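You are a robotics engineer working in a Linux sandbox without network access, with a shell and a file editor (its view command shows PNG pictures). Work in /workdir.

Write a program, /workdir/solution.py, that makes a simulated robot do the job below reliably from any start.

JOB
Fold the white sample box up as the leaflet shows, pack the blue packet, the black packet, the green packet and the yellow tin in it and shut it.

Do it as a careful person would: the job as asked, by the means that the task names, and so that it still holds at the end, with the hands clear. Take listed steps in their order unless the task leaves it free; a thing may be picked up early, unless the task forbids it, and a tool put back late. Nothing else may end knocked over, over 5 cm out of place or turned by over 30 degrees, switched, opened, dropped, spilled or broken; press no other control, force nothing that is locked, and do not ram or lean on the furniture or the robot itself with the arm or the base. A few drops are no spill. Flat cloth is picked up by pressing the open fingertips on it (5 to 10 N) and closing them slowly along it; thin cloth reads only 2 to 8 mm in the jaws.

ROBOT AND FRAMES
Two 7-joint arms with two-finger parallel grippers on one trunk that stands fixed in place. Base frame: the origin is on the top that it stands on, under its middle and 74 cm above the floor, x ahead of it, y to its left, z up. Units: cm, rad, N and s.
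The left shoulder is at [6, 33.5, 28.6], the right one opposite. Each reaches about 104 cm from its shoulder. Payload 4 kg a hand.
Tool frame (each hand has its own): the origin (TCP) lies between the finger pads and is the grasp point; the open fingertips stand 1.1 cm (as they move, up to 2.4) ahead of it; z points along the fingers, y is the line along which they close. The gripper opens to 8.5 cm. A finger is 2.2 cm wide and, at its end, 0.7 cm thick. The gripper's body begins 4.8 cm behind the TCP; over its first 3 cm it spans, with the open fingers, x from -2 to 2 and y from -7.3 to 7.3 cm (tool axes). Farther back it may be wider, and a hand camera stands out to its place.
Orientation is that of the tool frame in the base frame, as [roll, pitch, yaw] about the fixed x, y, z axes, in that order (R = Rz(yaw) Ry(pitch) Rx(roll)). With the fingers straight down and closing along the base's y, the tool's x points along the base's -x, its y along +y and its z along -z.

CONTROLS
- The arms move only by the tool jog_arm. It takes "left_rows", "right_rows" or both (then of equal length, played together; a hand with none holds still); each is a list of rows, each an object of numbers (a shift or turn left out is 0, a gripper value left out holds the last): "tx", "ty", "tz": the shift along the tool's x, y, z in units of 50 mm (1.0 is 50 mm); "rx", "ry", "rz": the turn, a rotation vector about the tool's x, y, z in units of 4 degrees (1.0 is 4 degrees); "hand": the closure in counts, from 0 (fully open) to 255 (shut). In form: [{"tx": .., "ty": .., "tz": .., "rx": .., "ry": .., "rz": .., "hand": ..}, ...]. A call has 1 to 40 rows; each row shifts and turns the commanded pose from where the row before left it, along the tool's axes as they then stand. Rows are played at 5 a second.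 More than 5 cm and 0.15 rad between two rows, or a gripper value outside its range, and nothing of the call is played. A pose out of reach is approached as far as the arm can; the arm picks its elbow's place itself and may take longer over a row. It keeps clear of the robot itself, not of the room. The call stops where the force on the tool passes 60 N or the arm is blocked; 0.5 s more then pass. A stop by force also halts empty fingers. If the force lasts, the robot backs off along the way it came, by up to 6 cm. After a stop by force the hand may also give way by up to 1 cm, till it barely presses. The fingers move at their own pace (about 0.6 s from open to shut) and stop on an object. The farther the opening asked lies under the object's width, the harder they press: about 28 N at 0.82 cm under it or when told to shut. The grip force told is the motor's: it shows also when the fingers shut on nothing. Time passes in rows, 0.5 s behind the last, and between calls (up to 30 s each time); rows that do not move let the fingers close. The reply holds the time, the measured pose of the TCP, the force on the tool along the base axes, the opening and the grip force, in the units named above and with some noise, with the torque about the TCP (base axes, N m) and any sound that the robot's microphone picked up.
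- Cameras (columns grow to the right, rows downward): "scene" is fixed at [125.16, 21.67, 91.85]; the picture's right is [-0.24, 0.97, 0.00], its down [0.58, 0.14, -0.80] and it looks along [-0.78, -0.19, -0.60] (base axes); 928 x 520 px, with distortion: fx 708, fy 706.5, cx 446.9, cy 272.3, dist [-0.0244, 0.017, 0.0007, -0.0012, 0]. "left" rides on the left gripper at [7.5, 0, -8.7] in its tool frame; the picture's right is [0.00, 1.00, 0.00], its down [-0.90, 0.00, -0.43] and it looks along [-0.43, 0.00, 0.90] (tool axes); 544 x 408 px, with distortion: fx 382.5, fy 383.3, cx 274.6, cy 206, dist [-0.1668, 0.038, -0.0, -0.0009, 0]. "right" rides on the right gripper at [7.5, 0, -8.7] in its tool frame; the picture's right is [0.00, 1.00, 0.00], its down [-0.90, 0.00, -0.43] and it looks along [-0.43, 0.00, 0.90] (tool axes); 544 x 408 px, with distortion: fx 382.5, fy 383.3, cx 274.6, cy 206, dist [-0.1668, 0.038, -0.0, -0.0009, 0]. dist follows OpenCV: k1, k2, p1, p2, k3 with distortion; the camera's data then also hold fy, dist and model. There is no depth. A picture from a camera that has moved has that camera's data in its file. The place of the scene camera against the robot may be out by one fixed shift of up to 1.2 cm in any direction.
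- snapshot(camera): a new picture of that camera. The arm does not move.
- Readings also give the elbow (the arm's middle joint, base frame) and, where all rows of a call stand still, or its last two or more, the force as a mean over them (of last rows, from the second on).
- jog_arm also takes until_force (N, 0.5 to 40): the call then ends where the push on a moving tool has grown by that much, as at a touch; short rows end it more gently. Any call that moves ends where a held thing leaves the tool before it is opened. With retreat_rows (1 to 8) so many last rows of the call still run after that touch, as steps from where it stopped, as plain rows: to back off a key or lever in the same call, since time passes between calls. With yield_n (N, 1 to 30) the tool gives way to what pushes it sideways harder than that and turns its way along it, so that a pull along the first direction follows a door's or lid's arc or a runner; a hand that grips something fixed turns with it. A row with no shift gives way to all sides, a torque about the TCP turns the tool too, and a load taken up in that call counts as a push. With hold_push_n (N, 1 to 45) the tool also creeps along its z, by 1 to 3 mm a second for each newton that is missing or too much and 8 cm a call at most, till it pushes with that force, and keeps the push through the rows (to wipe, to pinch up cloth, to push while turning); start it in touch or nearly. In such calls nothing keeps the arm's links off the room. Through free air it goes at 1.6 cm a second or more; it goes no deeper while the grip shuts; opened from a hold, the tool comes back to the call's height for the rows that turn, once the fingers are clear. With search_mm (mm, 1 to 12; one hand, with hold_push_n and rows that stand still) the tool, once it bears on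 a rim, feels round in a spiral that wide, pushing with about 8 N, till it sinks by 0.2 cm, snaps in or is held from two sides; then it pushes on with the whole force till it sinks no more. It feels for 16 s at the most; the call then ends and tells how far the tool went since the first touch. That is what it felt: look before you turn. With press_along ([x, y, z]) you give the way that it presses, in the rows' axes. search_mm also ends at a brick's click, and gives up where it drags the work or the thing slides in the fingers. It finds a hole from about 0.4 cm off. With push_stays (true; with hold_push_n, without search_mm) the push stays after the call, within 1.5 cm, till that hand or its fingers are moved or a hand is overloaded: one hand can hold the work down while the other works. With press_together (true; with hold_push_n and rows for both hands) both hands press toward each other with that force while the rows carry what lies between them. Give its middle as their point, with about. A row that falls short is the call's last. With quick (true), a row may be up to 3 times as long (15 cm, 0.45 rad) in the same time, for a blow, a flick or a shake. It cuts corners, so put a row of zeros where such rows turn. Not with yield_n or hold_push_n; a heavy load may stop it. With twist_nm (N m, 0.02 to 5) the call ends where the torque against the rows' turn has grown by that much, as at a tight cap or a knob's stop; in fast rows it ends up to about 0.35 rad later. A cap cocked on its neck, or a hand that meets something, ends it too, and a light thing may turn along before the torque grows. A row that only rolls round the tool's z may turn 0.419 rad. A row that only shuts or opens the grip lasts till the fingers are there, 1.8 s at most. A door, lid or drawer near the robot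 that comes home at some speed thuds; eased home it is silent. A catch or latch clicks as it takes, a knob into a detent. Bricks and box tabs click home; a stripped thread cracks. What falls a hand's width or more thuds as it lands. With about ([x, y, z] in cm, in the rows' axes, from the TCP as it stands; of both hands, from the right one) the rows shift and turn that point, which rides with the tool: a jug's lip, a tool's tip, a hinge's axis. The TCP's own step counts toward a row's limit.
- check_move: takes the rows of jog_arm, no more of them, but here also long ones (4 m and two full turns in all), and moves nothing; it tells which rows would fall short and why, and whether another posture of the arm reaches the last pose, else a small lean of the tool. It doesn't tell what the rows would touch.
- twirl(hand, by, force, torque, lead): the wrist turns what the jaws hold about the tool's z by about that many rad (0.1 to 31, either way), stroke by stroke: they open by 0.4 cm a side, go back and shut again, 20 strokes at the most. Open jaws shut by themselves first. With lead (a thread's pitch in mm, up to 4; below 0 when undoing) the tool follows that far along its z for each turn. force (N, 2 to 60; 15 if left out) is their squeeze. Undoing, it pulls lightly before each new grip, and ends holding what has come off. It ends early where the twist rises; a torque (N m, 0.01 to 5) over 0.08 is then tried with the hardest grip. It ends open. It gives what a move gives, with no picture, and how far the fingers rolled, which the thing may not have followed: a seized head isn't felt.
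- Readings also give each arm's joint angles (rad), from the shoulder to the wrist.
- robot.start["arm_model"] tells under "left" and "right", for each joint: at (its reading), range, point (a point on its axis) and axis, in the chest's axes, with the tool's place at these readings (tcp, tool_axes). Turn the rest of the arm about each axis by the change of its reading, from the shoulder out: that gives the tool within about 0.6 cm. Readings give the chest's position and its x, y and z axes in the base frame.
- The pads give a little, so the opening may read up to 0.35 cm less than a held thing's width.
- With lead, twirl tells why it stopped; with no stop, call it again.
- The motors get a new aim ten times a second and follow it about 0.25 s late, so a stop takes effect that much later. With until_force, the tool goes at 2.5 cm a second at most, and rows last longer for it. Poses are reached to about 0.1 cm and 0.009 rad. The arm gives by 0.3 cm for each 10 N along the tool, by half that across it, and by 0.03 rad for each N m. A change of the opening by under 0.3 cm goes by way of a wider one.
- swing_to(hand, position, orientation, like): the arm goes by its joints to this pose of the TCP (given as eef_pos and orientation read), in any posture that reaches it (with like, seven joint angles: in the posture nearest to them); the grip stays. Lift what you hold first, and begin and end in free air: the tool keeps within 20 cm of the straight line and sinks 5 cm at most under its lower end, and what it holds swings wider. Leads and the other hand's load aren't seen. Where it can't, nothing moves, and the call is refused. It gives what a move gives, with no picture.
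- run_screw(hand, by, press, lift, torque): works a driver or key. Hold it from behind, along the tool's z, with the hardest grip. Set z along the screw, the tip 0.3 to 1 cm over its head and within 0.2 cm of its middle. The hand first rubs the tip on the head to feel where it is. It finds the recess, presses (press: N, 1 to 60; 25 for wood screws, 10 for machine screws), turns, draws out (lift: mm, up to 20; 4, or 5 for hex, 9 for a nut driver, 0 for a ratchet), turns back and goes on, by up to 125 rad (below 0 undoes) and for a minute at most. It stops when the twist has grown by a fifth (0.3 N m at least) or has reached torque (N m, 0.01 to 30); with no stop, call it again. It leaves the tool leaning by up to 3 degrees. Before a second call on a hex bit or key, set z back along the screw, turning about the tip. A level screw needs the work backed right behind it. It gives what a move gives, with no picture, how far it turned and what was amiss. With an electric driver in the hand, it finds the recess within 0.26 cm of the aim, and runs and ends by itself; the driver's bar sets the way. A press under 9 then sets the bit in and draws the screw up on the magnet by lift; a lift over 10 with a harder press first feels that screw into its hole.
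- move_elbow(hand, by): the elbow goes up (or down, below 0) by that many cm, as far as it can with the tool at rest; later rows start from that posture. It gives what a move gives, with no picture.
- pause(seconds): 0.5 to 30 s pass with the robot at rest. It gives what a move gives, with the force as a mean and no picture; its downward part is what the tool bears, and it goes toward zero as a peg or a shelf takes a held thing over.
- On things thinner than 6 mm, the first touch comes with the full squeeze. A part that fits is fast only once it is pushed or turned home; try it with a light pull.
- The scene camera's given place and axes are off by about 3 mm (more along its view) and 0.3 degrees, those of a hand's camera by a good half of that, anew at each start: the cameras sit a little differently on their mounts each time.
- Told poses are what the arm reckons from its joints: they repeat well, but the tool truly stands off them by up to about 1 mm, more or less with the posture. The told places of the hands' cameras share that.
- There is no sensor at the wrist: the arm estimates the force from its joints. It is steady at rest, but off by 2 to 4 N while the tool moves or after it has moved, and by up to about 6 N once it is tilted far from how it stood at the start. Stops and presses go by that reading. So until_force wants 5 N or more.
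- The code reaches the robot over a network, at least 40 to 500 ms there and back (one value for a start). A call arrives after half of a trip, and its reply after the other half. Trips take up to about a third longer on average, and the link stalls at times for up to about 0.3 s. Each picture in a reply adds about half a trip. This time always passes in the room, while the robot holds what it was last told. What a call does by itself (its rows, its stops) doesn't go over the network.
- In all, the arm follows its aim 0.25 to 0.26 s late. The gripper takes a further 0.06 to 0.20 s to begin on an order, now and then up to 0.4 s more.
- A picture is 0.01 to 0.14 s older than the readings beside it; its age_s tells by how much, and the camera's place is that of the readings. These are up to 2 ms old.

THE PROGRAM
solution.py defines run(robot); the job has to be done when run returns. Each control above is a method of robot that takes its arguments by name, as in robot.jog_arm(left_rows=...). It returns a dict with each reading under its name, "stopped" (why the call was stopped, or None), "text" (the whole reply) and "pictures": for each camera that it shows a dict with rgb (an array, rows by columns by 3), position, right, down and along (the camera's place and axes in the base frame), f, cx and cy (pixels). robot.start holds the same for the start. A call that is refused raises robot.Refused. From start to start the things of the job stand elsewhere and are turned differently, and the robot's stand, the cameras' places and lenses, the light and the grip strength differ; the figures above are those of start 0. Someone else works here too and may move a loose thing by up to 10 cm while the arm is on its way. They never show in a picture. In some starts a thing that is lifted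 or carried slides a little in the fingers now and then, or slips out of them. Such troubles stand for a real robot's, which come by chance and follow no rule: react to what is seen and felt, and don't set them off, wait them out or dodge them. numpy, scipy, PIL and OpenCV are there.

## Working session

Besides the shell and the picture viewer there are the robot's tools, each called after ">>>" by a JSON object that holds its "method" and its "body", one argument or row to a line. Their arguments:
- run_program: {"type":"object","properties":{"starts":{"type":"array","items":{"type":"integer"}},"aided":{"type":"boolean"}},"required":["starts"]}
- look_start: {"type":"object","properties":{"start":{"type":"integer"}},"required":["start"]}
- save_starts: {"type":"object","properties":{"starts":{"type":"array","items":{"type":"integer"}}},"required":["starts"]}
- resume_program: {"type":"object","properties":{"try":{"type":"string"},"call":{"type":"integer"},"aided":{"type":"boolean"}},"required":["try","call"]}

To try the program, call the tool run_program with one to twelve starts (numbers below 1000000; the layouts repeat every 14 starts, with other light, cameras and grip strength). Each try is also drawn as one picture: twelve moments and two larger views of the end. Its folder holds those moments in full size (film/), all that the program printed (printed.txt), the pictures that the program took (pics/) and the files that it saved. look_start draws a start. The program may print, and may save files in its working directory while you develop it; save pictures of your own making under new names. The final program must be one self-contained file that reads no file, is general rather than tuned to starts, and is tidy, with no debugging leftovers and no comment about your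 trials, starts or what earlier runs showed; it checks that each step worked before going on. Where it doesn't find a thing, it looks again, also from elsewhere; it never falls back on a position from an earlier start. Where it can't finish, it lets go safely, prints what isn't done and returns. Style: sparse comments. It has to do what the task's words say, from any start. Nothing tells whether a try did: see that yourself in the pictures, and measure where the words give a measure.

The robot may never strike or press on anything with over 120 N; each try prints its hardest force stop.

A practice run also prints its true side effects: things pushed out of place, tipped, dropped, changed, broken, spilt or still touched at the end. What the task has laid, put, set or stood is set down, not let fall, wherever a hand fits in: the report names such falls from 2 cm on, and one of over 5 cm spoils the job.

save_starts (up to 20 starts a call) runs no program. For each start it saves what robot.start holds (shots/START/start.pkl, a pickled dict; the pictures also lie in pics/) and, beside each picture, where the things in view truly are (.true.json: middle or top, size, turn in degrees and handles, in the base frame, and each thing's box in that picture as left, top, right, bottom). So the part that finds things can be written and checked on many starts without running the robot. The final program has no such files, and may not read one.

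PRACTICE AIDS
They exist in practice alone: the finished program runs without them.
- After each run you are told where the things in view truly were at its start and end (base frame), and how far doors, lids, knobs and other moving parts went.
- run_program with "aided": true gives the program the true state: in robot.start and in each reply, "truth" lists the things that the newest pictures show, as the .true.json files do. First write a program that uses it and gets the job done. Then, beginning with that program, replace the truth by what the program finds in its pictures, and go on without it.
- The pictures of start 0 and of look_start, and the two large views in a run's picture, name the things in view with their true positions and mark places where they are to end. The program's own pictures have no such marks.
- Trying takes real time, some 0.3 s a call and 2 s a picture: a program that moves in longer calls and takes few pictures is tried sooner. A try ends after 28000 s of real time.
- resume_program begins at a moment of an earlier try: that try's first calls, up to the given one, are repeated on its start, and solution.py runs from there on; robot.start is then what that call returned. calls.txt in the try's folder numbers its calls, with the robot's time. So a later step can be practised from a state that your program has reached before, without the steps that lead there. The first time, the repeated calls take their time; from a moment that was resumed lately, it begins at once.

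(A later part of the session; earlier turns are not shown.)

>>> {"method": "run_program", "body": {
  "starts": [0,1,2,3,4,5,6,8,10,11,12,13],
  "aided": true
}}

```text
start 0: the program ran to its end; ended at 28 s after 21 calls; force stops 0; side effects: none; picture: runs/030_start0/film.png
truly, at the start (base frame, cm): white sample box middle [17.6, -13.6, 0.2], turned 115.0 degrees; blue packet middle [28.2, 15.9, 1.0], turned -103.0 degrees; white sample box inside top [17.4, -13.7, 0.3], turned 115.0 degrees; black packet middle [39.5, 23.5, 0.9], turned 2.0 degrees; green packet middle [36.0, 2.6, 1.0], turned 130.0 degrees; yellow tin middle [47.4, 7.4, 0.9], turned -61.0 degrees; white sample box left front ear middle [31.6, -19.5, 0.2], turned to -0.0 degrees (shut 90.0, open 0.0); white sample box inner wall middle [32.1, -6.9, 0.2], turned to -0.0 degrees (shut 90.0, open 0.0); white sample box wall top middle [29.5, -8.1, 0.2], turned to -0.0 degrees (shut 90.0, open 0.0); white sample box front wall middle [26.9, -9.3, 0.2], turned to -0.0 degrees (shut 90.0, open 0.0); white sample box left side middle [22.3, -23.8, 0.2], turned to 0.0 degrees (shut 90.0, open 0.0); white sample box right front ear middle [22.2, 0.9, 0.2], turned to -0.0 degrees (shut 90.0, open 0.0); white sample box left back ear middle [13.1, -28.1, 0.2], turned to 0.0 degrees (shut 90.0, open 0.0)
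truly, at the end (base frame, cm): white sample box middle [17.6, -13.6, 0.2], turned 115.0 degrees; blue packet middle [28.2, 15.9, 1.0], turned -103.0 degrees; white sample box inside top [17.4, -13.7, 0.3], turned 115.0 degrees; black packet middle [39.5, 23.5, 0.9], turned 2.0 degrees; green packet middle [36.0, 2.6, 1.0], turned 130.0 degrees; yellow tin middle [47.4, 7.4, 0.9], turned -61.0 degrees; white sample box inner wall middle [32.1, -6.9, 0.2], turned to -0.0 degrees (shut 90.0, open 0.0); white sample box wall top middle [29.5, -8.1, 0.2], turned to -0.0 degrees (shut 90.0, open 0.0); white sample box right front ear middle [22.2, 0.9, 0.2], turned to -0.0 degrees (shut 90.0, open 0.0); white sample box front wall middle [26.9, -9.3, 0.2], turned to -0.0 degrees (shut 90.0, open 0.0); white sample box left front ear middle [31.6, -19.5, 0.2], turned to -0.0 degrees (shut 90.0, open 0.0); white sample box right side middle [12.9, -3.5, 0.2], turned to -0.0 degrees (shut 90.0, open 0.0)
truly, parts that move: white sample box left front ear turns from 90 (shut) to 0 (open) degrees: -0 at the start, -0 to -0 on the way, -0 at the end; white sample box inner wall turns from 90 (shut) to 0 (open) degrees: -0 at the start, -0 to -0 on the way, -0 at the end; white sample box wall top turns from 90 (shut) to 0 (open) degrees: -0 at the start, -0 to -0 on the way, -0 at the end; white sample box front wall turns from 90 (shut) to 0 (open) degrees: -0 at the start, -0 to -0 on the way, -0 at the end; white sample box left side turns from 90 (shut) to 0 (open) degrees: 0 at the start, 0 to 0 on the way, 0 at the end; white sample box right front ear turns from 90 (shut) to 0 (open) degrees: -0 at the start, -0 to -0 on the way, -0 at the end; white sample box left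 back ear turns from 90 (shut) to 0 (open) degrees: 0 at the start, 0 to 0 on the way, 0 at the end; white sample box right side turns from 90 (shut) to 0 (open) degrees: -0 at the start, -0 to -0 on the way, -0 at the end

start 1: the program ran to its end; ended at 25 s after 21 calls; force stops 0; side effects: none; picture: runs/030_start1/film.png
truly, at the start (base frame, cm): white sample box middle [17.0, -4.1, 0.2], turned -160.0 degrees; blue packet middle [24.3, 20.4, 1.0], turned 63.0 degrees; white sample box inside top [17.1, -4.2, 0.3], turned -160.0 degrees; black packet middle [17.2, 39.5, 0.9], turned 168.0 degrees; green packet middle [8.2, 20.2, 1.0], turned -164.0 degrees; yellow tin middle [17.0, 29.1, 0.9], turned 103.0 degrees; white sample box left side middle [27.5, -0.2, 0.2], turned to -0.0 degrees (shut 90.0, open 0.0); white sample box left front ear middle [23.9, 9.4, 0.2], turned to -0.0 degrees (shut 90.0, open 0.0); white sample box left back ear middle [31.1, -9.7, 0.2], turned to 0.0 degrees (shut 90.0, open 0.0); white sample box front wall middle [13.4, 5.5, 0.2], turned to -0.0 degrees (shut 90.0, open 0.0); white sample box left lid wing middle [33.6, -19.5, 0.2], turned to -0.0 degrees (shut 90.0, open 0.0); white sample box back wall middle [20.6, -13.7, 0.2], turned to -0.0 degrees (shut 90.0, open 0.0); white sample box wall top middle [12.4, 8.2, 0.2], turned to -0.0 degrees (shut 90.0, open 0.0); white sample box inner wall middle [11.4, 10.9, 0.2], turned to -0.0 degrees (shut 90.0, open 0.0); white sample box lid middle [24.0, -22.7, 0.2], turned to -0.0 degrees (shut 90.0, open 0.0); white sample box right side middle [6.5, -8.0, 0.2], turned to -0.0 degrees (shut 90.0, open 0.0)
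truly, at the end (base frame, cm): white sample box middle [17.0, -4.1, 0.2], turned -160.0 degrees; blue packet middle [24.3, 20.4, 1.0], turned 63.0 degrees; white sample box inside top [17.1, -4.2, 0.3], turned -160.0 degrees; black packet middle [17.2, 39.5, 0.9], turned 168.0 degrees; green packet middle [8.2, 20.2, 1.0], turned -164.0 degrees; yellow tin middle [17.0, 29.1, 0.9], turned 103.0 degrees; white sample box left side middle [27.5, -0.2, 0.2], turned to -0.0 degrees (shut 90.0, open 0.0); white sample box left back ear middle [31.1, -9.7, 0.2], turned to 0.0 degrees (shut 90.0, open 0.0); white sample box left front ear middle [23.9, 9.4, 0.2], turned to -0.0 degrees (shut 90.0, open 0.0); white sample box back wall middle [20.6, -13.7, 0.2], turned to -0.0 degrees (shut 90.0, open 0.0); white sample box front wall middle [13.4, 5.5, 0.2], turned to -0.0 degrees (shut 90.0, open 0.0); white sample box left lid wing middle [33.6, -19.5, 0.2], turned to -0.0 degrees (shut 90.0, open 0.0); white sample box wall top middle [12.4, 8.2, 0.2], turned to -0.0 degrees (shut 90.0, open 0.0)
truly, parts that move: white sample box left side turns from 90 (shut) to 0 (open) degrees: -0 at the start, -0 to -0 on the way, -0 at the end; white sample box left front ear turns from 90 (shut) to 0 (open) degrees: -0 at the start, -0 to -0 on the way, -0 at the end; white sample box left back ear turns from 90 (shut) to 0 (open) degrees: 0 at the start, 0 to 0 on the way, 0 at the end; white sample box front wall turns from 90 (shut) to 0 (open) degrees: -0 at the start, -0 to -0 on the way, -0 at the end; white sample box left lid wing turns from 90 (shut) to 0 (open) degrees: -0 at the start, -0 to -0 on the way, -0 at the end; white sample box back wall turns from 90 (shut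) to 0 (open) degrees: -0 at the start, -0 to -0 on the way, -0 at the end; white sample box wall top turns from 90 (shut) to 0 (open) degrees: -0 at the start, -0 to -0 on the way, -0 at the end; white sample box inner wall turns from 90 (shut) to 0 (open) degrees: -0 at the start, -0 to -0 on the way, -0 at the end

start 2: the program ran to its end; ended at 60 s after 36 calls; force stops 0; side effects: none; picture: runs/030_start2/film.png
truly, at the start (base frame, cm): white sample box middle [53.2, 14.3, 0.2], turned -175.0 degrees; blue packet middle [46.5, 48.9, 1.0], turned 28.0 degrees; white sample box inside top [53.2, 14.1, 0.3], turned -175.0 degrees; black packet middle [48.5, 38.6, 0.9], turned 121.0 degrees; green packet middle [58.2, 46.3, 1.0], turned 162.0 degrees; yellow tin middle [58.8, 56.2, 0.9], turned -67.0 degrees; leaflet middle [20.0, -5.5, 13.3], turned 94.0 degrees; white sample box right back ear middle [42.9, 3.2, 0.2], turned to 0.0 degrees (shut 90.0, open 0.0); white sample box right side middle [42.0, 13.4, 0.2], turned to -0.0 degrees (shut 90.0, open 0.0); white sample box right lid wing middle [44.7, -6.7, 0.2], turned to 0.0 degrees (shut 90.0, open 0.0); white sample box back wall middle [54.0, 4.1, 0.2], turned to -0.0 degrees (shut 90.0, open 0.0); white sample box right front ear middle [41.2, 23.6, 0.2], turned to -0.0 degrees (shut 90.0, open 0.0); white sample box lid middle [54.8, -5.6, 0.2], turned to -0.0 degrees (shut 90.0, open 0.0); white sample box front wall middle [52.3, 24.5, 0.2], turned to -0.0 degrees (shut 90.0, open 0.0); white sample box lid flap middle [55.6, -14.8, 0.2], turned to 0.0 degrees (shut 90.0, open 0.0); white sample box wall top middle [52.1, 27.4, 0.2], turned to -0.0 degrees (shut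 90.0, open 0.0)
truly, at the end (base frame, cm): white sample box middle [55.4, 10.6, 0.2], turned -173.0 degrees; blue packet middle [46.5, 48.9, 1.0], turned 28.0 degrees; white sample box inside top [55.4, 10.4, 0.3], turned -173.0 degrees; black packet middle [48.5, 38.6, 0.9], turned 121.0 degrees; green packet middle [58.2, 46.3, 1.0], turned 162.0 degrees; yellow tin middle [58.8, 56.2, 0.9], turned -67.0 degrees; white sample box back wall middle [56.7, 0.5, 0.2], turned to 0.0 degrees (shut 90.0, open 0.0); white sample box left side middle [66.5, 12.0, 0.2], turned to 0.3 degrees (shut 90.0, open 0.0); white sample box front wall middle [54.1, 20.8, 0.2], turned to 0.0 degrees (shut 90.0, open 0.0); white sample box right side middle [44.2, 9.2, 0.2], turned to 0.4 degrees (shut 90.0, open 0.0); white sample box left back ear middle [67.8, 1.9, 0.2], turned to 0.2 degrees (shut 90.0, open 0.0); white sample box wall top middle [53.7, 23.6, 0.2], turned to -0.0 degrees (shut 90.0, open 0.0); white sample box left front ear middle [65.2, 22.2, 0.2], turned to 0.0 degrees (shut 90.0, open 0.0); white sample box right back ear middle [45.6, -0.9, 0.2], turned to 0.3 degrees (shut 90.0, open 0.0); white sample box right front ear middle [43.0, 19.4, 0.2], turned to 0.0 degrees (shut 90.0, open 0.0); white sample box inner wall middle [53.3, 26.4, 0.2], turned to -0.0 degrees (shut 90.0, open 0.0)
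truly, parts that move: white sample box right back ear turns from 90 (shut) to 0 (open) degrees: 0 at the start, 0 to 0.3 on the way, 0.3 at the end; white sample box right side turns from 90 (shut) to 0 (open) degrees: -0 at the start, -0 to 0.4 on the way, 0.4 at the end; white sample box right lid wing turns from 90 (shut) to 0 (open) degrees: 0 at the start, 0 to 0 on the way, 0 at the end; white sample box back wall turns from 90 (shut) to 0 (open) degrees: -0 at the start, -0 to -0 on the way, 0 at the end; white sample box right front ear turns from 90 (shut) to 0 (open) degrees: -0 at the start, -0 to -0 on the way, 0 at the end; white sample box lid turns from 90 (shut) to 0 (open) degrees: -0 at the start, -0 to -0 on the way, -0 at the end; white sample box front wall turns from 90 (shut) to 0 (open) degrees: -0 at the start, -0 to 0.2 on the way, 0 at the end; white sample box lid flap turns from 90 (shut) to 0 (open) degrees: 0 at the start, 0 to 0 on the way, 0 at the end

start 3: the program ran to its end; ended at 59 s after 36 calls; force stops 0; side effects: none; picture: runs/030_start3/film.png
truly, at the start (base frame, cm): white sample box middle [52.5, 17.0, 0.2], turned 176.0 degrees; blue packet middle [46.6, 55.0, 1.0], turned 81.0 degrees; white sample box inside top [52.5, 16.9, 0.3], turned 176.0 degrees; black packet middle [49.0, 46.0, 0.9], turned 76.0 degrees; green packet middle [37.4, 41.7, 1.0], turned -86.0 degrees; yellow tin middle [57.4, 53.3, 0.9], turned 143.0 degrees; leaflet middle [18.8, 3.8, 13.3], turned 100.0 degrees; white sample box right back ear middle [40.6, 7.8, 0.2], turned to 0.0 degrees (shut 90.0, open 0.0); white sample box right lid wing middle [40.9, -2.4, 0.2], turned to 0.0 degrees (shut 90.0, open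 0.0); white sample box right side middle [41.4, 17.9, 0.2], turned to -0.0 degrees (shut 90.0, open 0.0); white sample box back wall middle [51.8, 6.8, 0.2], turned to -0.0 degrees (shut 90.0, open 0.0); white sample box lid middle [51.0, -2.8, 0.2], turned to -0.0 degrees (shut 90.0, open 0.0); white sample box right front ear middle [42.2, 28.1, 0.2], turned to -0.0 degrees (shut 90.0, open 0.0); white sample box lid flap middle [50.3, -12.0, 0.2], turned to 0.0 degrees (shut 90.0, open 0.0); white sample box left back ear middle [62.9, 6.0, 0.2], turned to 0.0 degrees (shut 90.0, open 0.0); white sample box left lid wing middle [61.1, -3.9, 0.2], turned to 0.0 degrees (shut 90.0, open 0.0)
truly, at the end (base frame, cm): white sample box middle [54.0, 12.7, 0.2], turned 179.0 degrees; blue packet middle [46.6, 55.0, 1.0], turned 81.0 degrees; white sample box inside top [54.0, 12.5, 0.3], turned 179.0 degrees; black packet middle [49.0, 46.0, 0.9], turned 76.0 degrees; green packet middle [37.4, 41.7, 1.0], turned -86.0 degrees; yellow tin middle [57.4, 53.3, 0.9], turned 143.0 degrees; white sample box back wall middle [53.9, 2.4, 0.2], turned to 0.0 degrees (shut 90.0, open 0.0); white sample box left side middle [65.2, 12.5, 0.2], turned to 0.3 degrees (shut 90.0, open 0.0); white sample box front wall middle [54.1, 22.9, 0.2], turned to 0.1 degrees (shut 90.0, open 0.0); white sample box right side middle [42.8, 12.8, 0.2], turned to 0.3 degrees (shut 90.0, open 0.0); white sample box left back ear middle [65.1, 2.4, 0.2], turned to 0.2 degrees (shut 90.0, open 0.0); white sample box wall top middle [54.2, 25.8, 0.2], turned to 0.0 degrees (shut 90.0, open 0.0); white sample box left front ear middle [65.3, 22.8, 0.2], turned to 0.0 degrees (shut 90.0, open 0.0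); white sample box right back ear middle [42.7, 2.6, 0.2], turned to 0.3 degrees (shut 90.0, open 0.0); white sample box right front ear middle [42.9, 23.1, 0.2], turned to 0.0 degrees (shut 90.0, open 0.0); white sample box inner wall middle [54.2, 28.6, 0.2], turned to 0.0 degrees (shut 90.0, open 0.0)
truly, parts that move: white sample box right back ear turns from 90 (shut) to 0 (open) degrees: 0 at the start, 0 to 0.3 on the way, 0.3 at the end; white sample box right lid wing turns from 90 (shut) to 0 (open) degrees: 0 at the start, 0 to 0 on the way, 0 at the end; white sample box right side turns from 90 (shut) to 0 (open) degrees: -0 at the start, -0 to 0.3 on the way, 0.3 at the end; white sample box back wall turns from 90 (shut) to 0 (open) degrees: -0 at the start, -0 to -0 on the way, 0 at the end; white sample box lid turns from 90 (shut) to 0 (open) degrees: -0 at the start, -0 to -0 on the way, -0 at the end; white sample box right front ear turns from 90 (shut) to 0 (open) degrees: -0 at the start, -0 to -0 on the way, 0 at the end; white sample box lid flap turns from 90 (shut) to 0 (open) degrees: 0 at the start, 0 to 0 on the way, 0 at the end; white sample box left back ear turns from 90 (shut) to 0 (open) degrees: 0 at the start, 0 to 0.2 on the way, 0.2 at the end

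start 4: the program ran to its end; ended at 28 s after 21 calls; force stops 0; side effects: none; picture: runs/030_start4/film.png
truly, at the start (base frame, cm): white sample box middle [23.4, -28.4, 0.2], turned 43.0 degrees; blue packet middle [43.9, -49.1, 1.0], turned -65.0 degrees; white sample box inside top [23.3, -28.2, 0.3], turned 43.0 degrees; black packet middle [36.5, -51.3, 0.9], turned -43.0 degrees; green packet middle [45.0, -19.1, 1.0], turned 74.0 degrees; yellow tin middle [25.6, -57.4, 0.9], turned 0.0 degrees; leaflet middle [27.0, 8.3, 13.3], turned -55.0 degrees; white sample box right front ear middle [38.6, -28.1, 0.2], turned to -0.0 degrees (shut 90.0, open 0.0); white sample box inner wall middle [34.4, -40.0, 0.2], turned to -0.0 degrees (shut 90.0, open 0.0); white sample box wall top middle [32.4, -37.9, 0.2], turned to -0.0 degrees (shut 90.0, open 0.0); white sample box front wall middle [30.4, -35.8, 0.2], turned to -0.0 degrees (shut 90.0, open 0.0); white sample box right side middle [31.6, -20.7, 0.2], turned to -0.0 degrees (shut 90.0, open 0.0); white sample box right back ear middle [24.5, -13.3, 0.2], turned to 0.0 degrees (shut 90.0, open 0.0); white sample box right lid wing middle [16.9, -6.7, 0.2], turned to 0.0 degrees (shut 90.0, open 0.0); white sample box left side middle [15.3, -36.1, 0.2], turned to 0.0 degrees (shut 90.0, open 0.0); white sample box back wall middle [16.4, -20.9, 0.2], turned to -0.0 degrees (shut 90.0, open 0.0)
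truly, at the end (base frame, cm): white sample box middle [23.4, -28.4, 0.2], turned 43.0 degrees; white sample box inside top [23.3, -28.2, 0.3], turned 43.0 degrees; green packet middle [45.0, -19.1, 1.0], turned 74.0 degrees; yellow tin middle [25.6, -57.4, 0.9], turned 0.0 degrees; leaflet middle [27.0, 8.3, 13.3], turned -55.0 degrees; white sample box right back ear middle [24.5, -13.3, 0.2], turned to 0.0 degrees (shut 90.0, open 0.0); white sample box right lid wing middle [16.9, -6.7, 0.2], turned to 0.0 degrees (shut 90.0, open 0.0); white sample box right side middle [31.6, -20.7, 0.2], turned to -0.0 degrees (shut 90.0, open 0.0)
truly, parts that move: white sample box right front ear turns from 90 (shut) to 0 (open) degrees: -0 at the start, -0 to -0 on the way, -0 at the end; white sample box inner wall turns from 90 (shut) to 0 (open) degrees: -0 at the start, -0 to -0 on the way, -0 at the end; white sample box wall top turns from 90 (shut) to 0 (open) degrees: -0 at the start, -0 to -0 on the way, -0 at the end; white sample box front wall turns from 90 (shut) to 0 (open) degrees: -0 at the start, -0 to -0 on the way, -0 at the end; white sample box right side turns from 90 (shut) to 0 (open) degrees: -0 at the start, -0 to -0 on the way, -0 at the end; white sample box right back ear turns from 90 (shut) to 0 (open) degrees: 0 at the start, 0 to 0 on the way, 0 at the end; white sample box right lid wing turns from 90 (shut) to 0 (open) degrees: 0 at the start, 0 to 0 on the way, 0 at the end; white sample box left side turns from 90 (shut) to 0 (open) degrees: 0 at the start, 0 to 0 on the way, 0 at the end

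start 5: the program ran to its end; ended at 28 s after 21 calls; force stops 0; side effects: none; picture: runs/030_start5/film.png
truly, at the start (base frame, cm): white sample box middle [13.4, -16.3, 0.2], turned 33.0 degrees; white sample box inside top [13.4, -16.1, 0.3], turned 33.0 degrees; black packet middle [31.7, -34.6, 0.9], turned -74.0 degrees; green packet middle [39.3, -39.4, 1.0], turned -49.0 degrees; leaflet middle [26.5, 8.0, 13.3], turned -49.0 degrees; white sample box right front ear middle [28.4, -18.8, 0.2], turned to -0.0 degrees (shut 90.0, open 0.0); white sample box inner wall middle [22.1, -29.6, 0.2], turned to -0.0 degrees (shut 90.0, open 0.0); white sample box right side middle [22.9, -10.2, 0.2], turned to -0.0 degrees (shut 90.0, open 0.0); white sample box wall top middle [20.6, -27.3, 0.2], turned to -0.0 degrees (shut 90.0, open 0.0); white sample box front wall middle [19.0, -24.8, 0.2], turned to -0.0 degrees (shut 90.0, open 0.0); white sample box right back ear middle [17.3, -1.6, 0.2], turned to 0.0 degrees (shut 90.0, open 0.0)
truly, at the end (base frame, cm): white sample box middle [13.4, -16.3, 0.2], turned 33.0 degrees; white sample box inside top [13.4, -16.1, 0.3], turned 33.0 degrees; black packet middle [31.7, -34.6, 0.9], turned -74.0 degrees; green packet middle [39.3, -39.4, 1.0], turned -49.0 degrees; leaflet middle [26.5, 8.0, 13.3], turned -49.0 degrees; white sample box right side middle [22.9, -10.2, 0.2], turned to -0.0 degrees (shut 90.0, open 0.0); white sample box right back ear middle [17.3, -1.6, 0.2], turned to 0.0 degrees (shut 90.0, open 0.0); white sample box right front ear middle [28.4, -18.8, 0.2], turned to -0.0 degrees (shut 90.0, open 0.0)
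truly, parts that move: white sample box right front ear turns from 90 (shut) to 0 (open) degrees: -0 at the start, -0 to -0 on the way, -0 at the end; white sample box inner wall turns from 90 (shut) to 0 (open) degrees: -0 at the start, -0 to -0 on the way, -0 at the end; white sample box right side turns from 90 (shut) to 0 (open) degrees: -0 at the start, -0 to -0 on the way, -0 at the end; white sample box wall top turns from 90 (shut) to 0 (open) degrees: -0 at the start, -0 to -0 on the way, -0 at the end; white sample box front wall turns from 90 (shut) to 0 (open) degrees: -0 at the start, -0 to -0 on the way, -0 at the end; white sample box right back ear turns from 90 (shut) to 0 (open) degrees: 0 at the start, 0 to 0 on the way, 0 at the end

start 6: the program ran to its end; ended at 73 s after 38 calls; force stops 0; side effects: none; picture: runs/030_start6/film.png
truly, at the start (base frame, cm): white sample box middle [51.4, 2.6, 0.2], turned -157.0 degrees; blue packet middle [55.5, 30.8, 1.0], turned 26.0 degrees; white sample box inside top [51.5, 2.4, 0.3], turned -157.0 degrees; black packet middle [55.7, 39.6, 0.9], turned 57.0 degrees; green packet middle [41.2, 34.3, 1.0], turned 163.0 degrees; yellow tin middle [31.4, 30.2, 0.9], turned -103.0 degrees; white sample box right front ear middle [37.1, 7.6, 0.2], turned to -0.0 degrees (shut 90.0, open 0.0); leaflet middle [18.5, -4.0, 13.3], turned 88.0 degrees; white sample box right side middle [41.1, -1.8, 0.2], turned to -0.0 degrees (shut 90.0, open 0.0); white sample box front wall middle [47.4, 12.0, 0.2], turned to -0.0 degrees (shut 90.0, open 0.0); white sample box wall top middle [46.3, 14.6, 0.2], turned to -0.0 degrees (shut 90.0, open 0.0); white sample box inner wall middle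 [45.2, 17.3, 0.2], turned to -0.0 degrees (shut 90.0, open 0.0); white sample box right back ear middle [45.1, -11.2, 0.2], turned to 0.0 degrees (shut 90.0, open 0.0); white sample box back wall middle [55.4, -6.8, 0.2], turned to -0.0 degrees (shut 90.0, open 0.0); white sample box left front ear middle [57.7, 16.4, 0.2], turned to -0.0 degrees (shut 90.0, open 0.0); white sample box left side middle [61.7, 7.0, 0.2], turned to -0.0 degrees (shut 90.0, open 0.0)
truly, at the end (base frame, cm): white sample box middle [54.2, -0.1, 0.2], turned -154.0 degrees; blue packet middle [55.5, 30.8, 1.0], turned 26.0 degrees; white sample box inside top [54.3, -0.3, 0.3], turned -154.0 degrees; black packet middle [55.7, 39.6, 0.9], turned 57.0 degrees; green packet middle [41.2, 34.3, 1.0], turned 163.0 degrees; yellow tin middle [31.4, 30.2, 0.9], turned -103.0 degrees; white sample box back wall middle [58.7, -9.3, 0.2], turned to 0.0 degrees (shut 90.0, open 0.0); white sample box left side middle [64.3, 4.8, 0.2], turned to 0.2 degrees (shut 90.0, open 0.0); white sample box front wall middle [49.7, 9.0, 0.2], turned to 0.1 degrees (shut 90.0, open 0.0); white sample box right side middle [44.1, -5.1, 0.2], turned to 0.2 degrees (shut 90.0, open 0.0); white sample box left back ear middle [68.7, -4.4, 0.2], turned to 0.1 degrees (shut 90.0, open 0.0); white sample box wall top middle [48.4, 11.6, 0.2], turned to -0.0 degrees (shut 90.0, open 0.0); white sample box left front ear middle [59.7, 14.0, 0.2], turned to 0.0 degrees (shut 90.0, open 0.0); white sample box right front ear middle [39.6, 4.1, 0.2], turned to 0.0 degrees (shut 90.0, open 0.0); white sample box inner wall middle [47.2, 14.2, 0.2], turned to -0.0 degrees (shut 90.0, open 0.0); white sample box lid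 middle [63.0, -18.0, 0.2], turned to -0.0 degrees (shut 90.0, open 0.0)
truly, parts that move: white sample box right front ear turns from 90 (shut) to 0 (open) degrees: -0 at the start, -0 to -0 on the way, 0 at the end; white sample box right side turns from 90 (shut) to 0 (open) degrees: -0 at the start, -0 to 0.2 on the way, 0.2 at the end; white sample box front wall turns from 90 (shut) to 0 (open) degrees: -0 at the start, -0 to 0.1 on the way, 0.1 at the end; white sample box wall top turns from 90 (shut) to 0 (open) degrees: -0 at the start, -0 to -0 on the way, -0 at the end; white sample box inner wall turns from 90 (shut) to 0 (open) degrees: -0 at the start, -0 to -0 on the way, -0 at the end; white sample box right back ear turns from 90 (shut) to 0 (open) degrees: 0 at the start, 0 to 0.2 on the way, 0.2 at the end; white sample box back wall turns from 90 (shut) to 0 (open) degrees: -0 at the start, -0 to -0 on the way, 0 at the end; white sample box left front ear turns from 90 (shut) to 0 (open) degrees: -0 at the start, -0 to -0 on the way, 0 at the end

start 8: the program ran to its end; ended at 28 s after 21 calls; force stops 0; side effects: none; picture: runs/030_start8/film.png
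truly, at the start (base frame, cm): white sample box middle [23.9, 0.4, 0.2], turned 161.0 degrees; blue packet middle [46.9, 22.1, 1.0], turned -132.0 degrees; white sample box inside top [23.8, 0.2, 0.3], turned 161.0 degrees; black packet middle [39.3, 15.0, 0.9], turned 98.0 degrees; green packet middle [23.9, 27.3, 1.0], turned -176.0 degrees; yellow tin middle [41.2, 29.8, 0.9], turned 13.0 degrees; white sample box left side middle [34.5, -3.3, 0.2], turned to 0.0 degrees (shut 90.0, open 0.0); white sample box left front ear middle [37.8, 6.4, 0.2], turned to -0.0 degrees (shut 90.0, open 0.0); white sample box left back ear middle [31.1, -12.9, 0.2], turned to 0.0 degrees (shut 90.0, open 0.0); white sample box front wall middle [27.2, 10.1, 0.2], turned to -0.0 degrees (shut 90.0, open 0.0); white sample box back wall middle [20.5, -9.3, 0.2], turned to -0.0 degrees (shut 90.0, open 0.0); white sample box wall top middle [28.1, 12.8, 0.2], turned to -0.0 degrees (shut 90.0, open 0.0); white sample box inner wall middle [29.1, 15.5, 0.2], turned to -0.0 degrees (shut 90.0, open 0.0); white sample box left lid wing middle [26.9, -22.0, 0.2], turned to 0.0 degrees (shut 90.0, open 0.0); white sample box lid middle [17.4, -18.4, 0.2], turned to -0.0 degrees (shut 90.0, open 0.0); white sample box right side middle [13.3, 4.1, 0.2], turned to -0.0 degrees (shut 90.0, open 0.0)
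truly, at the end (base frame, cm): white sample box middle [23.9, 0.4, 0.2], turned 161.0 degrees; blue packet middle [46.9, 22.1, 1.0], turned -132.0 degrees; white sample box inside top [23.8, 0.2, 0.3], turned 161.0 degrees; black packet middle [39.3, 15.0, 0.9], turned 98.0 degrees; green packet middle [23.9, 27.3, 1.0], turned -176.0 degrees; yellow tin middle [41.2, 29.8, 0.9], turned 13.0 degrees; white sample box left side middle [34.5, -3.3, 0.2], turned to 0.0 degrees (shut 90.0, open 0.0); white sample box left front ear middle [37.8, 6.4, 0.2], turned to -0.0 degrees (shut 90.0, open 0.0); white sample box front wall middle [27.2, 10.1, 0.2], turned to -0.0 degrees (shut 90.0, open 0.0); white sample box left back ear middle [31.1, -12.9, 0.2], turned to 0.0 degrees (shut 90.0, open 0.0); white sample box wall top middle [28.1, 12.8, 0.2], turned to -0.0 degrees (shut 90.0, open 0.0); white sample box back wall middle [20.5, -9.3, 0.2], turned to -0.0 degrees (shut 90.0, open 0.0); white sample box inner wall middle [29.1, 15.5, 0.2], turned to -0.0 degrees (shut 90.0, open 0.0); white sample box right side middle [13.3, 4.1, 0.2], turned to -0.0 degrees (shut 90.0, open 0.0); white sample box right front ear middle [16.6, 13.7, 0.2], turned to -0.0 degrees (shut 90.0, open 0.0)
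truly, parts that move: white sample box left side turns from 90 (shut) to 0 (open) degrees: 0 at the start, 0 to 0 on the way, 0 at the end; white sample box left front ear turns from 90 (shut) to 0 (open) degrees: -0 at the start, -0 to -0 on the way, -0 at the end; white sample box left back ear turns from 90 (shut) to 0 (open) degrees: 0 at the start, 0 to 0 on the way, 0 at the end; white sample box front wall turns from 90 (shut) to 0 (open) degrees: -0 at the start, -0 to -0 on the way, -0 at the end; white sample box back wall turns from 90 (shut) to 0 (open) degrees: -0 at the start, -0 to -0 on the way, -0 at the end; white sample box wall top turns from 90 (shut) to 0 (open) degrees: -0 at the start, -0 to -0 on the way, -0 at the end; white sample box inner wall turns from 90 (shut) to 0 (open) degrees: -0 at the start, -0 to -0 on the way, -0 at the end; white sample box left lid wing turns from 90 (shut) to 0 (open) degrees: 0 at the start, 0 to 0 on the way, 0 at the end

start 10: the program ran to its end; ended at 22 s after 21 calls; force stops 0; side effects: none; picture: runs/030_start10/film.png
truly, at the start (base frame, cm): white sample box middle [12.2, -15.3, 0.2], turned 145.0 degrees; blue packet middle [39.7, 2.4, 1.0], turned 106.0 degrees; white sample box inside top [12.1, -15.4, 0.3], turned 145.0 degrees; black packet middle [4.0, 10.5, 0.9], turned -104.0 degrees; green packet middle [32.0, 9.2, 1.0], turned 93.0 degrees; yellow tin middle [26.0, 16.2, 0.9], turned 25.0 degrees; white sample box left front ear middle [27.2, -13.4, 0.2], turned to -0.0 degrees (shut 90.0, open 0.0); white sample box left side middle [21.3, -21.8, 0.2], turned to 0.0 degrees (shut 90.0, open 0.0); white sample box inner wall middle [21.4, -2.2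, 0.2], turned to -0.0 degrees (shut 90.0, open 0.0); white sample box wall top middle [19.7, -4.6, 0.2], turned to -0.0 degrees (shut 90.0, open 0.0); white sample box left back ear middle [15.4, -30.1, 0.2], turned to 0.0 degrees (shut 90.0, open 0.0); white sample box front wall middle [18.1, -6.9, 0.2], turned to -0.0 degrees (shut 90.0, open 0.0)
truly, at the end (base frame, cm): white sample box middle [12.2, -15.3, 0.2], turned 145.0 degrees; blue packet middle [39.7, 2.4, 1.0], turned 106.0 degrees; white sample box inside top [12.1, -15.4, 0.3], turned 145.0 degrees; black packet middle [4.0, 10.5, 0.9], turned -104.0 degrees; green packet middle [32.0, 9.2, 1.0], turned 93.0 degrees; yellow tin middle [26.0, 16.2, 0.9], turned 25.0 degrees; white sample box inner wall middle [21.4, -2.2, 0.2], turned to -0.0 degrees (shut 90.0, open 0.0); white sample box wall top middle [19.7, -4.6, 0.2], turned to -0.0 degrees (shut 90.0, open 0.0); white sample box left front ear middle [27.2, -13.4, 0.2], turned to -0.0 degrees (shut 90.0, open 0.0); white sample box front wall middle [18.1, -6.9, 0.2], turned to -0.0 degrees (shut 90.0, open 0.0)
truly, parts that move: white sample box left front ear turns from 90 (shut) to 0 (open) degrees: -0 at the start, -0 to -0 on the way, -0 at the end; white sample box left side turns from 90 (shut) to 0 (open) degrees: 0 at the start, 0 to 0 on the way, 0 at the end; white sample box inner wall turns from 90 (shut) to 0 (open) degrees: -0 at the start, -0 to -0 on the way, -0 at the end; white sample box wall top turns from 90 (shut) to 0 (open) degrees: -0 at the start, -0 to -0 on the way, -0 at the end; white sample box left back ear turns from 90 (shut) to 0 (open) degrees: 0 at the start, 0 to 0 on the way, 0 at the end; white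 sample box front wall turns from 90 (shut) to 0 (open) degrees: -0 at the start, -0 to -0 on the way, -0 at the end

start 11: the program ran to its end; ended at 30 s after 21 calls; force stops 0; side effects: none; picture: runs/030_start11/film.png
truly, at the start (base frame, cm): white sample box middle [19.9, -7.7, 0.2], turned -161.0 degrees; blue packet middle [28.6, 16.1, 1.0], turned 104.0 degrees; white sample box inside top [19.9, -7.9, 0.3], turned -161.0 degrees; black packet middle [27.9, 28.1, 0.9], turned -35.0 degrees; green packet middle [1.5, 24.2, 1.0], turned -175.0 degrees; yellow tin middle [17.9, 22.7, 0.9], turned 78.0 degrees; white sample box left side middle [30.5, -4.1, 0.2], turned to 0.0 degrees (shut 90.0, open 0.0); white sample box left front ear middle [27.2, 5.6, 0.2], turned to -0.0 degrees (shut 90.0, open 0.0); white sample box left back ear middle [33.8, -13.8, 0.2], turned to 0.0 degrees (shut 90.0, open 0.0); white sample box front wall middle [16.6, 2.0, 0.2], turned to -0.0 degrees (shut 90.0, open 0.0); white sample box wall top middle [15.7, 4.7, 0.2], turned to -0.0 degrees (shut 90.0, open 0.0); white sample box back wall middle [23.2, -17.4, 0.2], turned to -0.0 degrees (shut 90.0, open 0.0); white sample box inner wall middle [14.8, 7.4, 0.2], turned to -0.0 degrees (shut 90.0, open 0.0); white sample box left lid wing middle [36.0, -23.6, 0.2], turned to 0.0 degrees (shut 90.0, open 0.0); white sample box lid middle [26.3, -26.6, 0.2], turned to -0.0 degrees (shut 90.0, open 0.0); white sample box right side middle [9.3, -11.3, 0.2], turned to -0.0 degrees (shut 90.0, open 0.0)
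truly, at the end (base frame, cm): white sample box middle [19.9, -7.7, 0.2], turned -161.0 degrees; blue packet middle [28.6, 16.1, 1.0], turned 104.0 degrees; white sample box inside top [19.9, -7.9, 0.3], turned -161.0 degrees; black packet middle [27.9, 28.1, 0.9], turned -35.0 degrees; green packet middle [1.5, 24.2, 1.0], turned -175.0 degrees; yellow tin middle [17.9, 22.7, 0.9], turned 78.0 degrees; white sample box left side middle [30.5, -4.1, 0.2], turned to 0.0 degrees (shut 90.0, open 0.0); white sample box left front ear middle [27.2, 5.6, 0.2], turned to -0.0 degrees (shut 90.0, open 0.0); white sample box left back ear middle [33.8, -13.8, 0.2], turned to 0.0 degrees (shut 90.0, open 0.0); white sample box front wall middle [16.6, 2.0, 0.2], turned to -0.0 degrees (shut 90.0, open 0.0); white sample box wall top middle [15.7, 4.7, 0.2], turned to -0.0 degrees (shut 90.0, open 0.0); white sample box inner wall middle [14.8, 7.4, 0.2], turned to -0.0 degrees (shut 90.0, open 0.0); white sample box back wall middle [23.2, -17.4, 0.2], turned to -0.0 degrees (shut 90.0, open 0.0); white sample box left lid wing middle [36.0, -23.6, 0.2], turned to 0.0 degrees (shut 90.0, open 0.0)
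truly, parts that move: white sample box left side turns from 90 (shut) to 0 (open) degrees: 0 at the start, 0 to 0 on the way, 0 at the end; white sample box left front ear turns from 90 (shut) to 0 (open) degrees: -0 at the start, -0 to -0 on the way, -0 at the end; white sample box left back ear turns from 90 (shut) to 0 (open) degrees: 0 at the start, 0 to 0 on the way, 0 at the end; white sample box front wall turns from 90 (shut) to 0 (open) degrees: -0 at the start, -0 to -0 on the way, -0 at the end; white sample box wall top turns from 90 (shut) to 0 (open) degrees: -0 at the start, -0 to -0 on the way, -0 at the end; white sample box back wall turns from 90 (shut) to 0 (open) degrees: -0 at the start, -0 to -0 on the way, -0 at the end; white sample box inner wall turns from 90 (shut) to 0 (open) degrees: -0 at the start, -0 to -0 on the way, -0 at the end; white sample box left lid wing turns from 90 (shut) to 0 (open) degrees: 0 at the start, 0 to 0 on the way, 0 at the end

start 12: the program ran to its end; ended at 40 s after 22 calls; force stops 0; side effects: none; picture: runs/030_start12/film.png
truly, at the start (base frame, cm): white sample box middle [10.7, -12.7, 0.2], turned 142.0 degrees; blue packet middle [33.4, -12.9, 1.0], turned -136.0 degrees; white sample box inside top [10.6, -12.8, 0.3], turned 142.0 degrees; black packet middle [12.2, 11.3, 0.9], turned -162.0 degrees; green packet middle [26.6, 7.0, 1.0], turned -69.0 degrees; yellow tin middle [35.1, -2.1, 0.9], turned 135.0 degrees; white sample box inner wall middle [20.5, -0.1, 0.2], turned to -0.0 degrees (shut 90.0, open 0.0); white sample box wall top middle [18.8, -2.3, 0.2], turned to -0.0 degrees (shut 90.0, open 0.0); white sample box left front ear middle [25.9,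 -11.4, 0.2], turned to -0.0 degrees (shut 90.0, open 0.0); white sample box front wall middle [17.0, -4.6, 0.2], turned to -0.0 degrees (shut 90.0, open 0.0)
truly, at the end (base frame, cm): white sample box middle [10.7, -12.7, 0.2], turned 142.0 degrees; blue packet middle [33.4, -12.9, 1.0], turned -136.0 degrees; white sample box inside top [10.6, -12.8, 0.3], turned 142.0 degrees; black packet middle [12.2, 11.3, 0.9], turned -162.0 degrees; green packet middle [26.6, 7.0, 1.0], turned -69.0 degrees; yellow tin middle [35.1, -2.1, 0.9], turned 135.0 degrees; white sample box inner wall middle [20.5, -0.1, 0.2], turned to -0.0 degrees (shut 90.0, open 0.0); white sample box left front ear middle [25.9, -11.4, 0.2], turned to -0.0 degrees (shut 90.0, open 0.0); white sample box wall top middle [18.8, -2.3, 0.2], turned to -0.0 degrees (shut 90.0, open 0.0); white sample box front wall middle [17.0, -4.6, 0.2], turned to -0.0 degrees (shut 90.0, open 0.0)
truly, parts that move: white sample box inner wall turns from 90 (shut) to 0 (open) degrees: -0 at the start, -0 to -0 on the way, -0 at the end; white sample box wall top turns from 90 (shut) to 0 (open) degrees: -0 at the start, -0 to -0 on the way, -0 at the end; white sample box left front ear turns from 90 (shut) to 0 (open) degrees: -0 at the start, -0 to -0 on the way, -0 at the end; white sample box front wall turns from 90 (shut) to 0 (open) degrees: -0 at the start, -0 to -0 on the way, -0 at the end

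start 13: the program ran to its end; ended at 52 s after 35 calls; force stops 0; side effects: none; picture: runs/030_start13/film.png
truly, at the start (base frame, cm): white sample box middle [47.9, 13.3, 0.2], turned -173.0 degrees; blue packet middle [37.2, 46.2, 1.0], turned -60.0 degrees; white sample box inside top [48.0, 13.1, 0.3], turned -173.0 degrees; black packet middle [45.3, 37.4, 0.9], turned -130.0 degrees; green packet middle [55.3, 44.0, 1.0], turned 177.0 degrees; yellow tin middle [57.2, 52.9, 0.9], turned -38.0 degrees; leaflet middle [17.4, 0.6, 13.3], turned 92.0 degrees; white sample box right back ear middle [38.1, 1.8, 0.2], turned to 0.0 degrees (shut 90.0, open 0.0); white sample box right side middle [36.8, 11.9, 0.2], turned to -0.0 degrees (shut 90.0, open 0.0); white sample box right lid wing middle [40.3, -8.1, 0.2], turned to 0.0 degrees (shut 90.0, open 0.0); white sample box back wall middle [49.2, 3.1, 0.2], turned to -0.0 degrees (shut 90.0, open 0.0); white sample box lid middle [50.4, -6.5, 0.2], turned to -0.0 degrees (shut 90.0, open 0.0); white sample box inner wall middle [46.0, 29.1, 0.2], turned to -0.0 degrees (shut 90.0, open 0.0); white sample box right front ear middle [35.6, 22.1, 0.2], turned to -0.0 degrees (shut 90.0, open 0.0); white sample box wall top middle [46.3, 26.3, 0.2], turned to -0.0 degrees (shut 90.0, open 0.0); white sample box left back ear middle [60.3, 4.5, 0.2], turned to 0.0 degrees (shut 90.0, open 0.0)
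truly, at the end (base frame, cm): white sample box middle [50.2, 9.9, 0.2], turned -171.0 degrees; blue packet middle [37.2, 46.2, 1.0], turned -60.0 degrees; white sample box inside top [50.2, 9.7, 0.3], turned -171.0 degrees; black packet middle [45.3, 37.4, 0.9], turned -130.0 degrees; green packet middle [55.3, 44.0, 1.0], turned 177.0 degrees; yellow tin middle [57.2, 52.9, 0.9], turned -38.0 degrees; white sample box back wall middle [51.8, -0.2, 0.2], turned to 0.0 degrees (shut 90.0, open 0.0); white sample box left side middle [61.2, 11.7, 0.2], turned to 0.1 degrees (shut 90.0, open 0.0); white sample box front wall middle [48.5, 20.0, 0.2], turned to 0.0 degrees (shut 90.0, open 0.0); white sample box right side middle [39.1, 8.1, 0.2], turned to 0.1 degrees (shut 90.0, open 0.0); white sample box left back ear middle [62.9, 1.7, 0.2], turned to 0.1 degrees (shut 90.0, open 0.0); white sample box wall top middle [48.1, 22.8, 0.2], turned to 0.0 degrees (shut 90.0, open 0.0); white sample box right back ear middle [40.8, -2.0, 0.2], turned to 0.2 degrees (shut 90.0, open 0.0); white sample box left front ear middle [59.6, 21.8, 0.2], turned to 0.0 degrees (shut 90.0, open 0.0); white sample box right front ear middle [37.5, 18.2, 0.2], turned to 0.0 degrees (shut 90.0, open 0.0); white sample box inner wall middle [47.6, 25.6, 0.2], turned to 0.0 degrees (shut 90.0, open 0.0)
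truly, parts that move: white sample box right back ear turns from 90 (shut) to 0 (open) degrees: 0 at the start, 0 to 0.2 on the way, 0.2 at the end; white sample box right side turns from 90 (shut) to 0 (open) degrees: -0 at the start, -0 to 0.1 on the way, 0.1 at the end; white sample box right lid wing turns from 90 (shut) to 0 (open) degrees: 0 at the start, 0 to 0 on the way, 0 at the end; white sample box back wall turns from 90 (shut) to 0 (open) degrees: -0 at the start, -0 to -0 on the way, 0 at the end; white sample box lid turns from 90 (shut) to 0 (open) degrees: -0 at the start, -0 to -0 on the way, -0 at the end; white sample box inner wall turns from 90 (shut) to 0 (open) degrees: -0 at the start, -0 to -0 on the way, 0 at the end; white sample box right front ear turns from 90 (shut) to 0 (open) degrees: -0 at the start, -0 to -0 on the way, 0 at the end; white sample box wall top turns from 90 (shut) to 0 (open) degrees: -0 at the start, -0 to -0 on the way, 0 at the end
```

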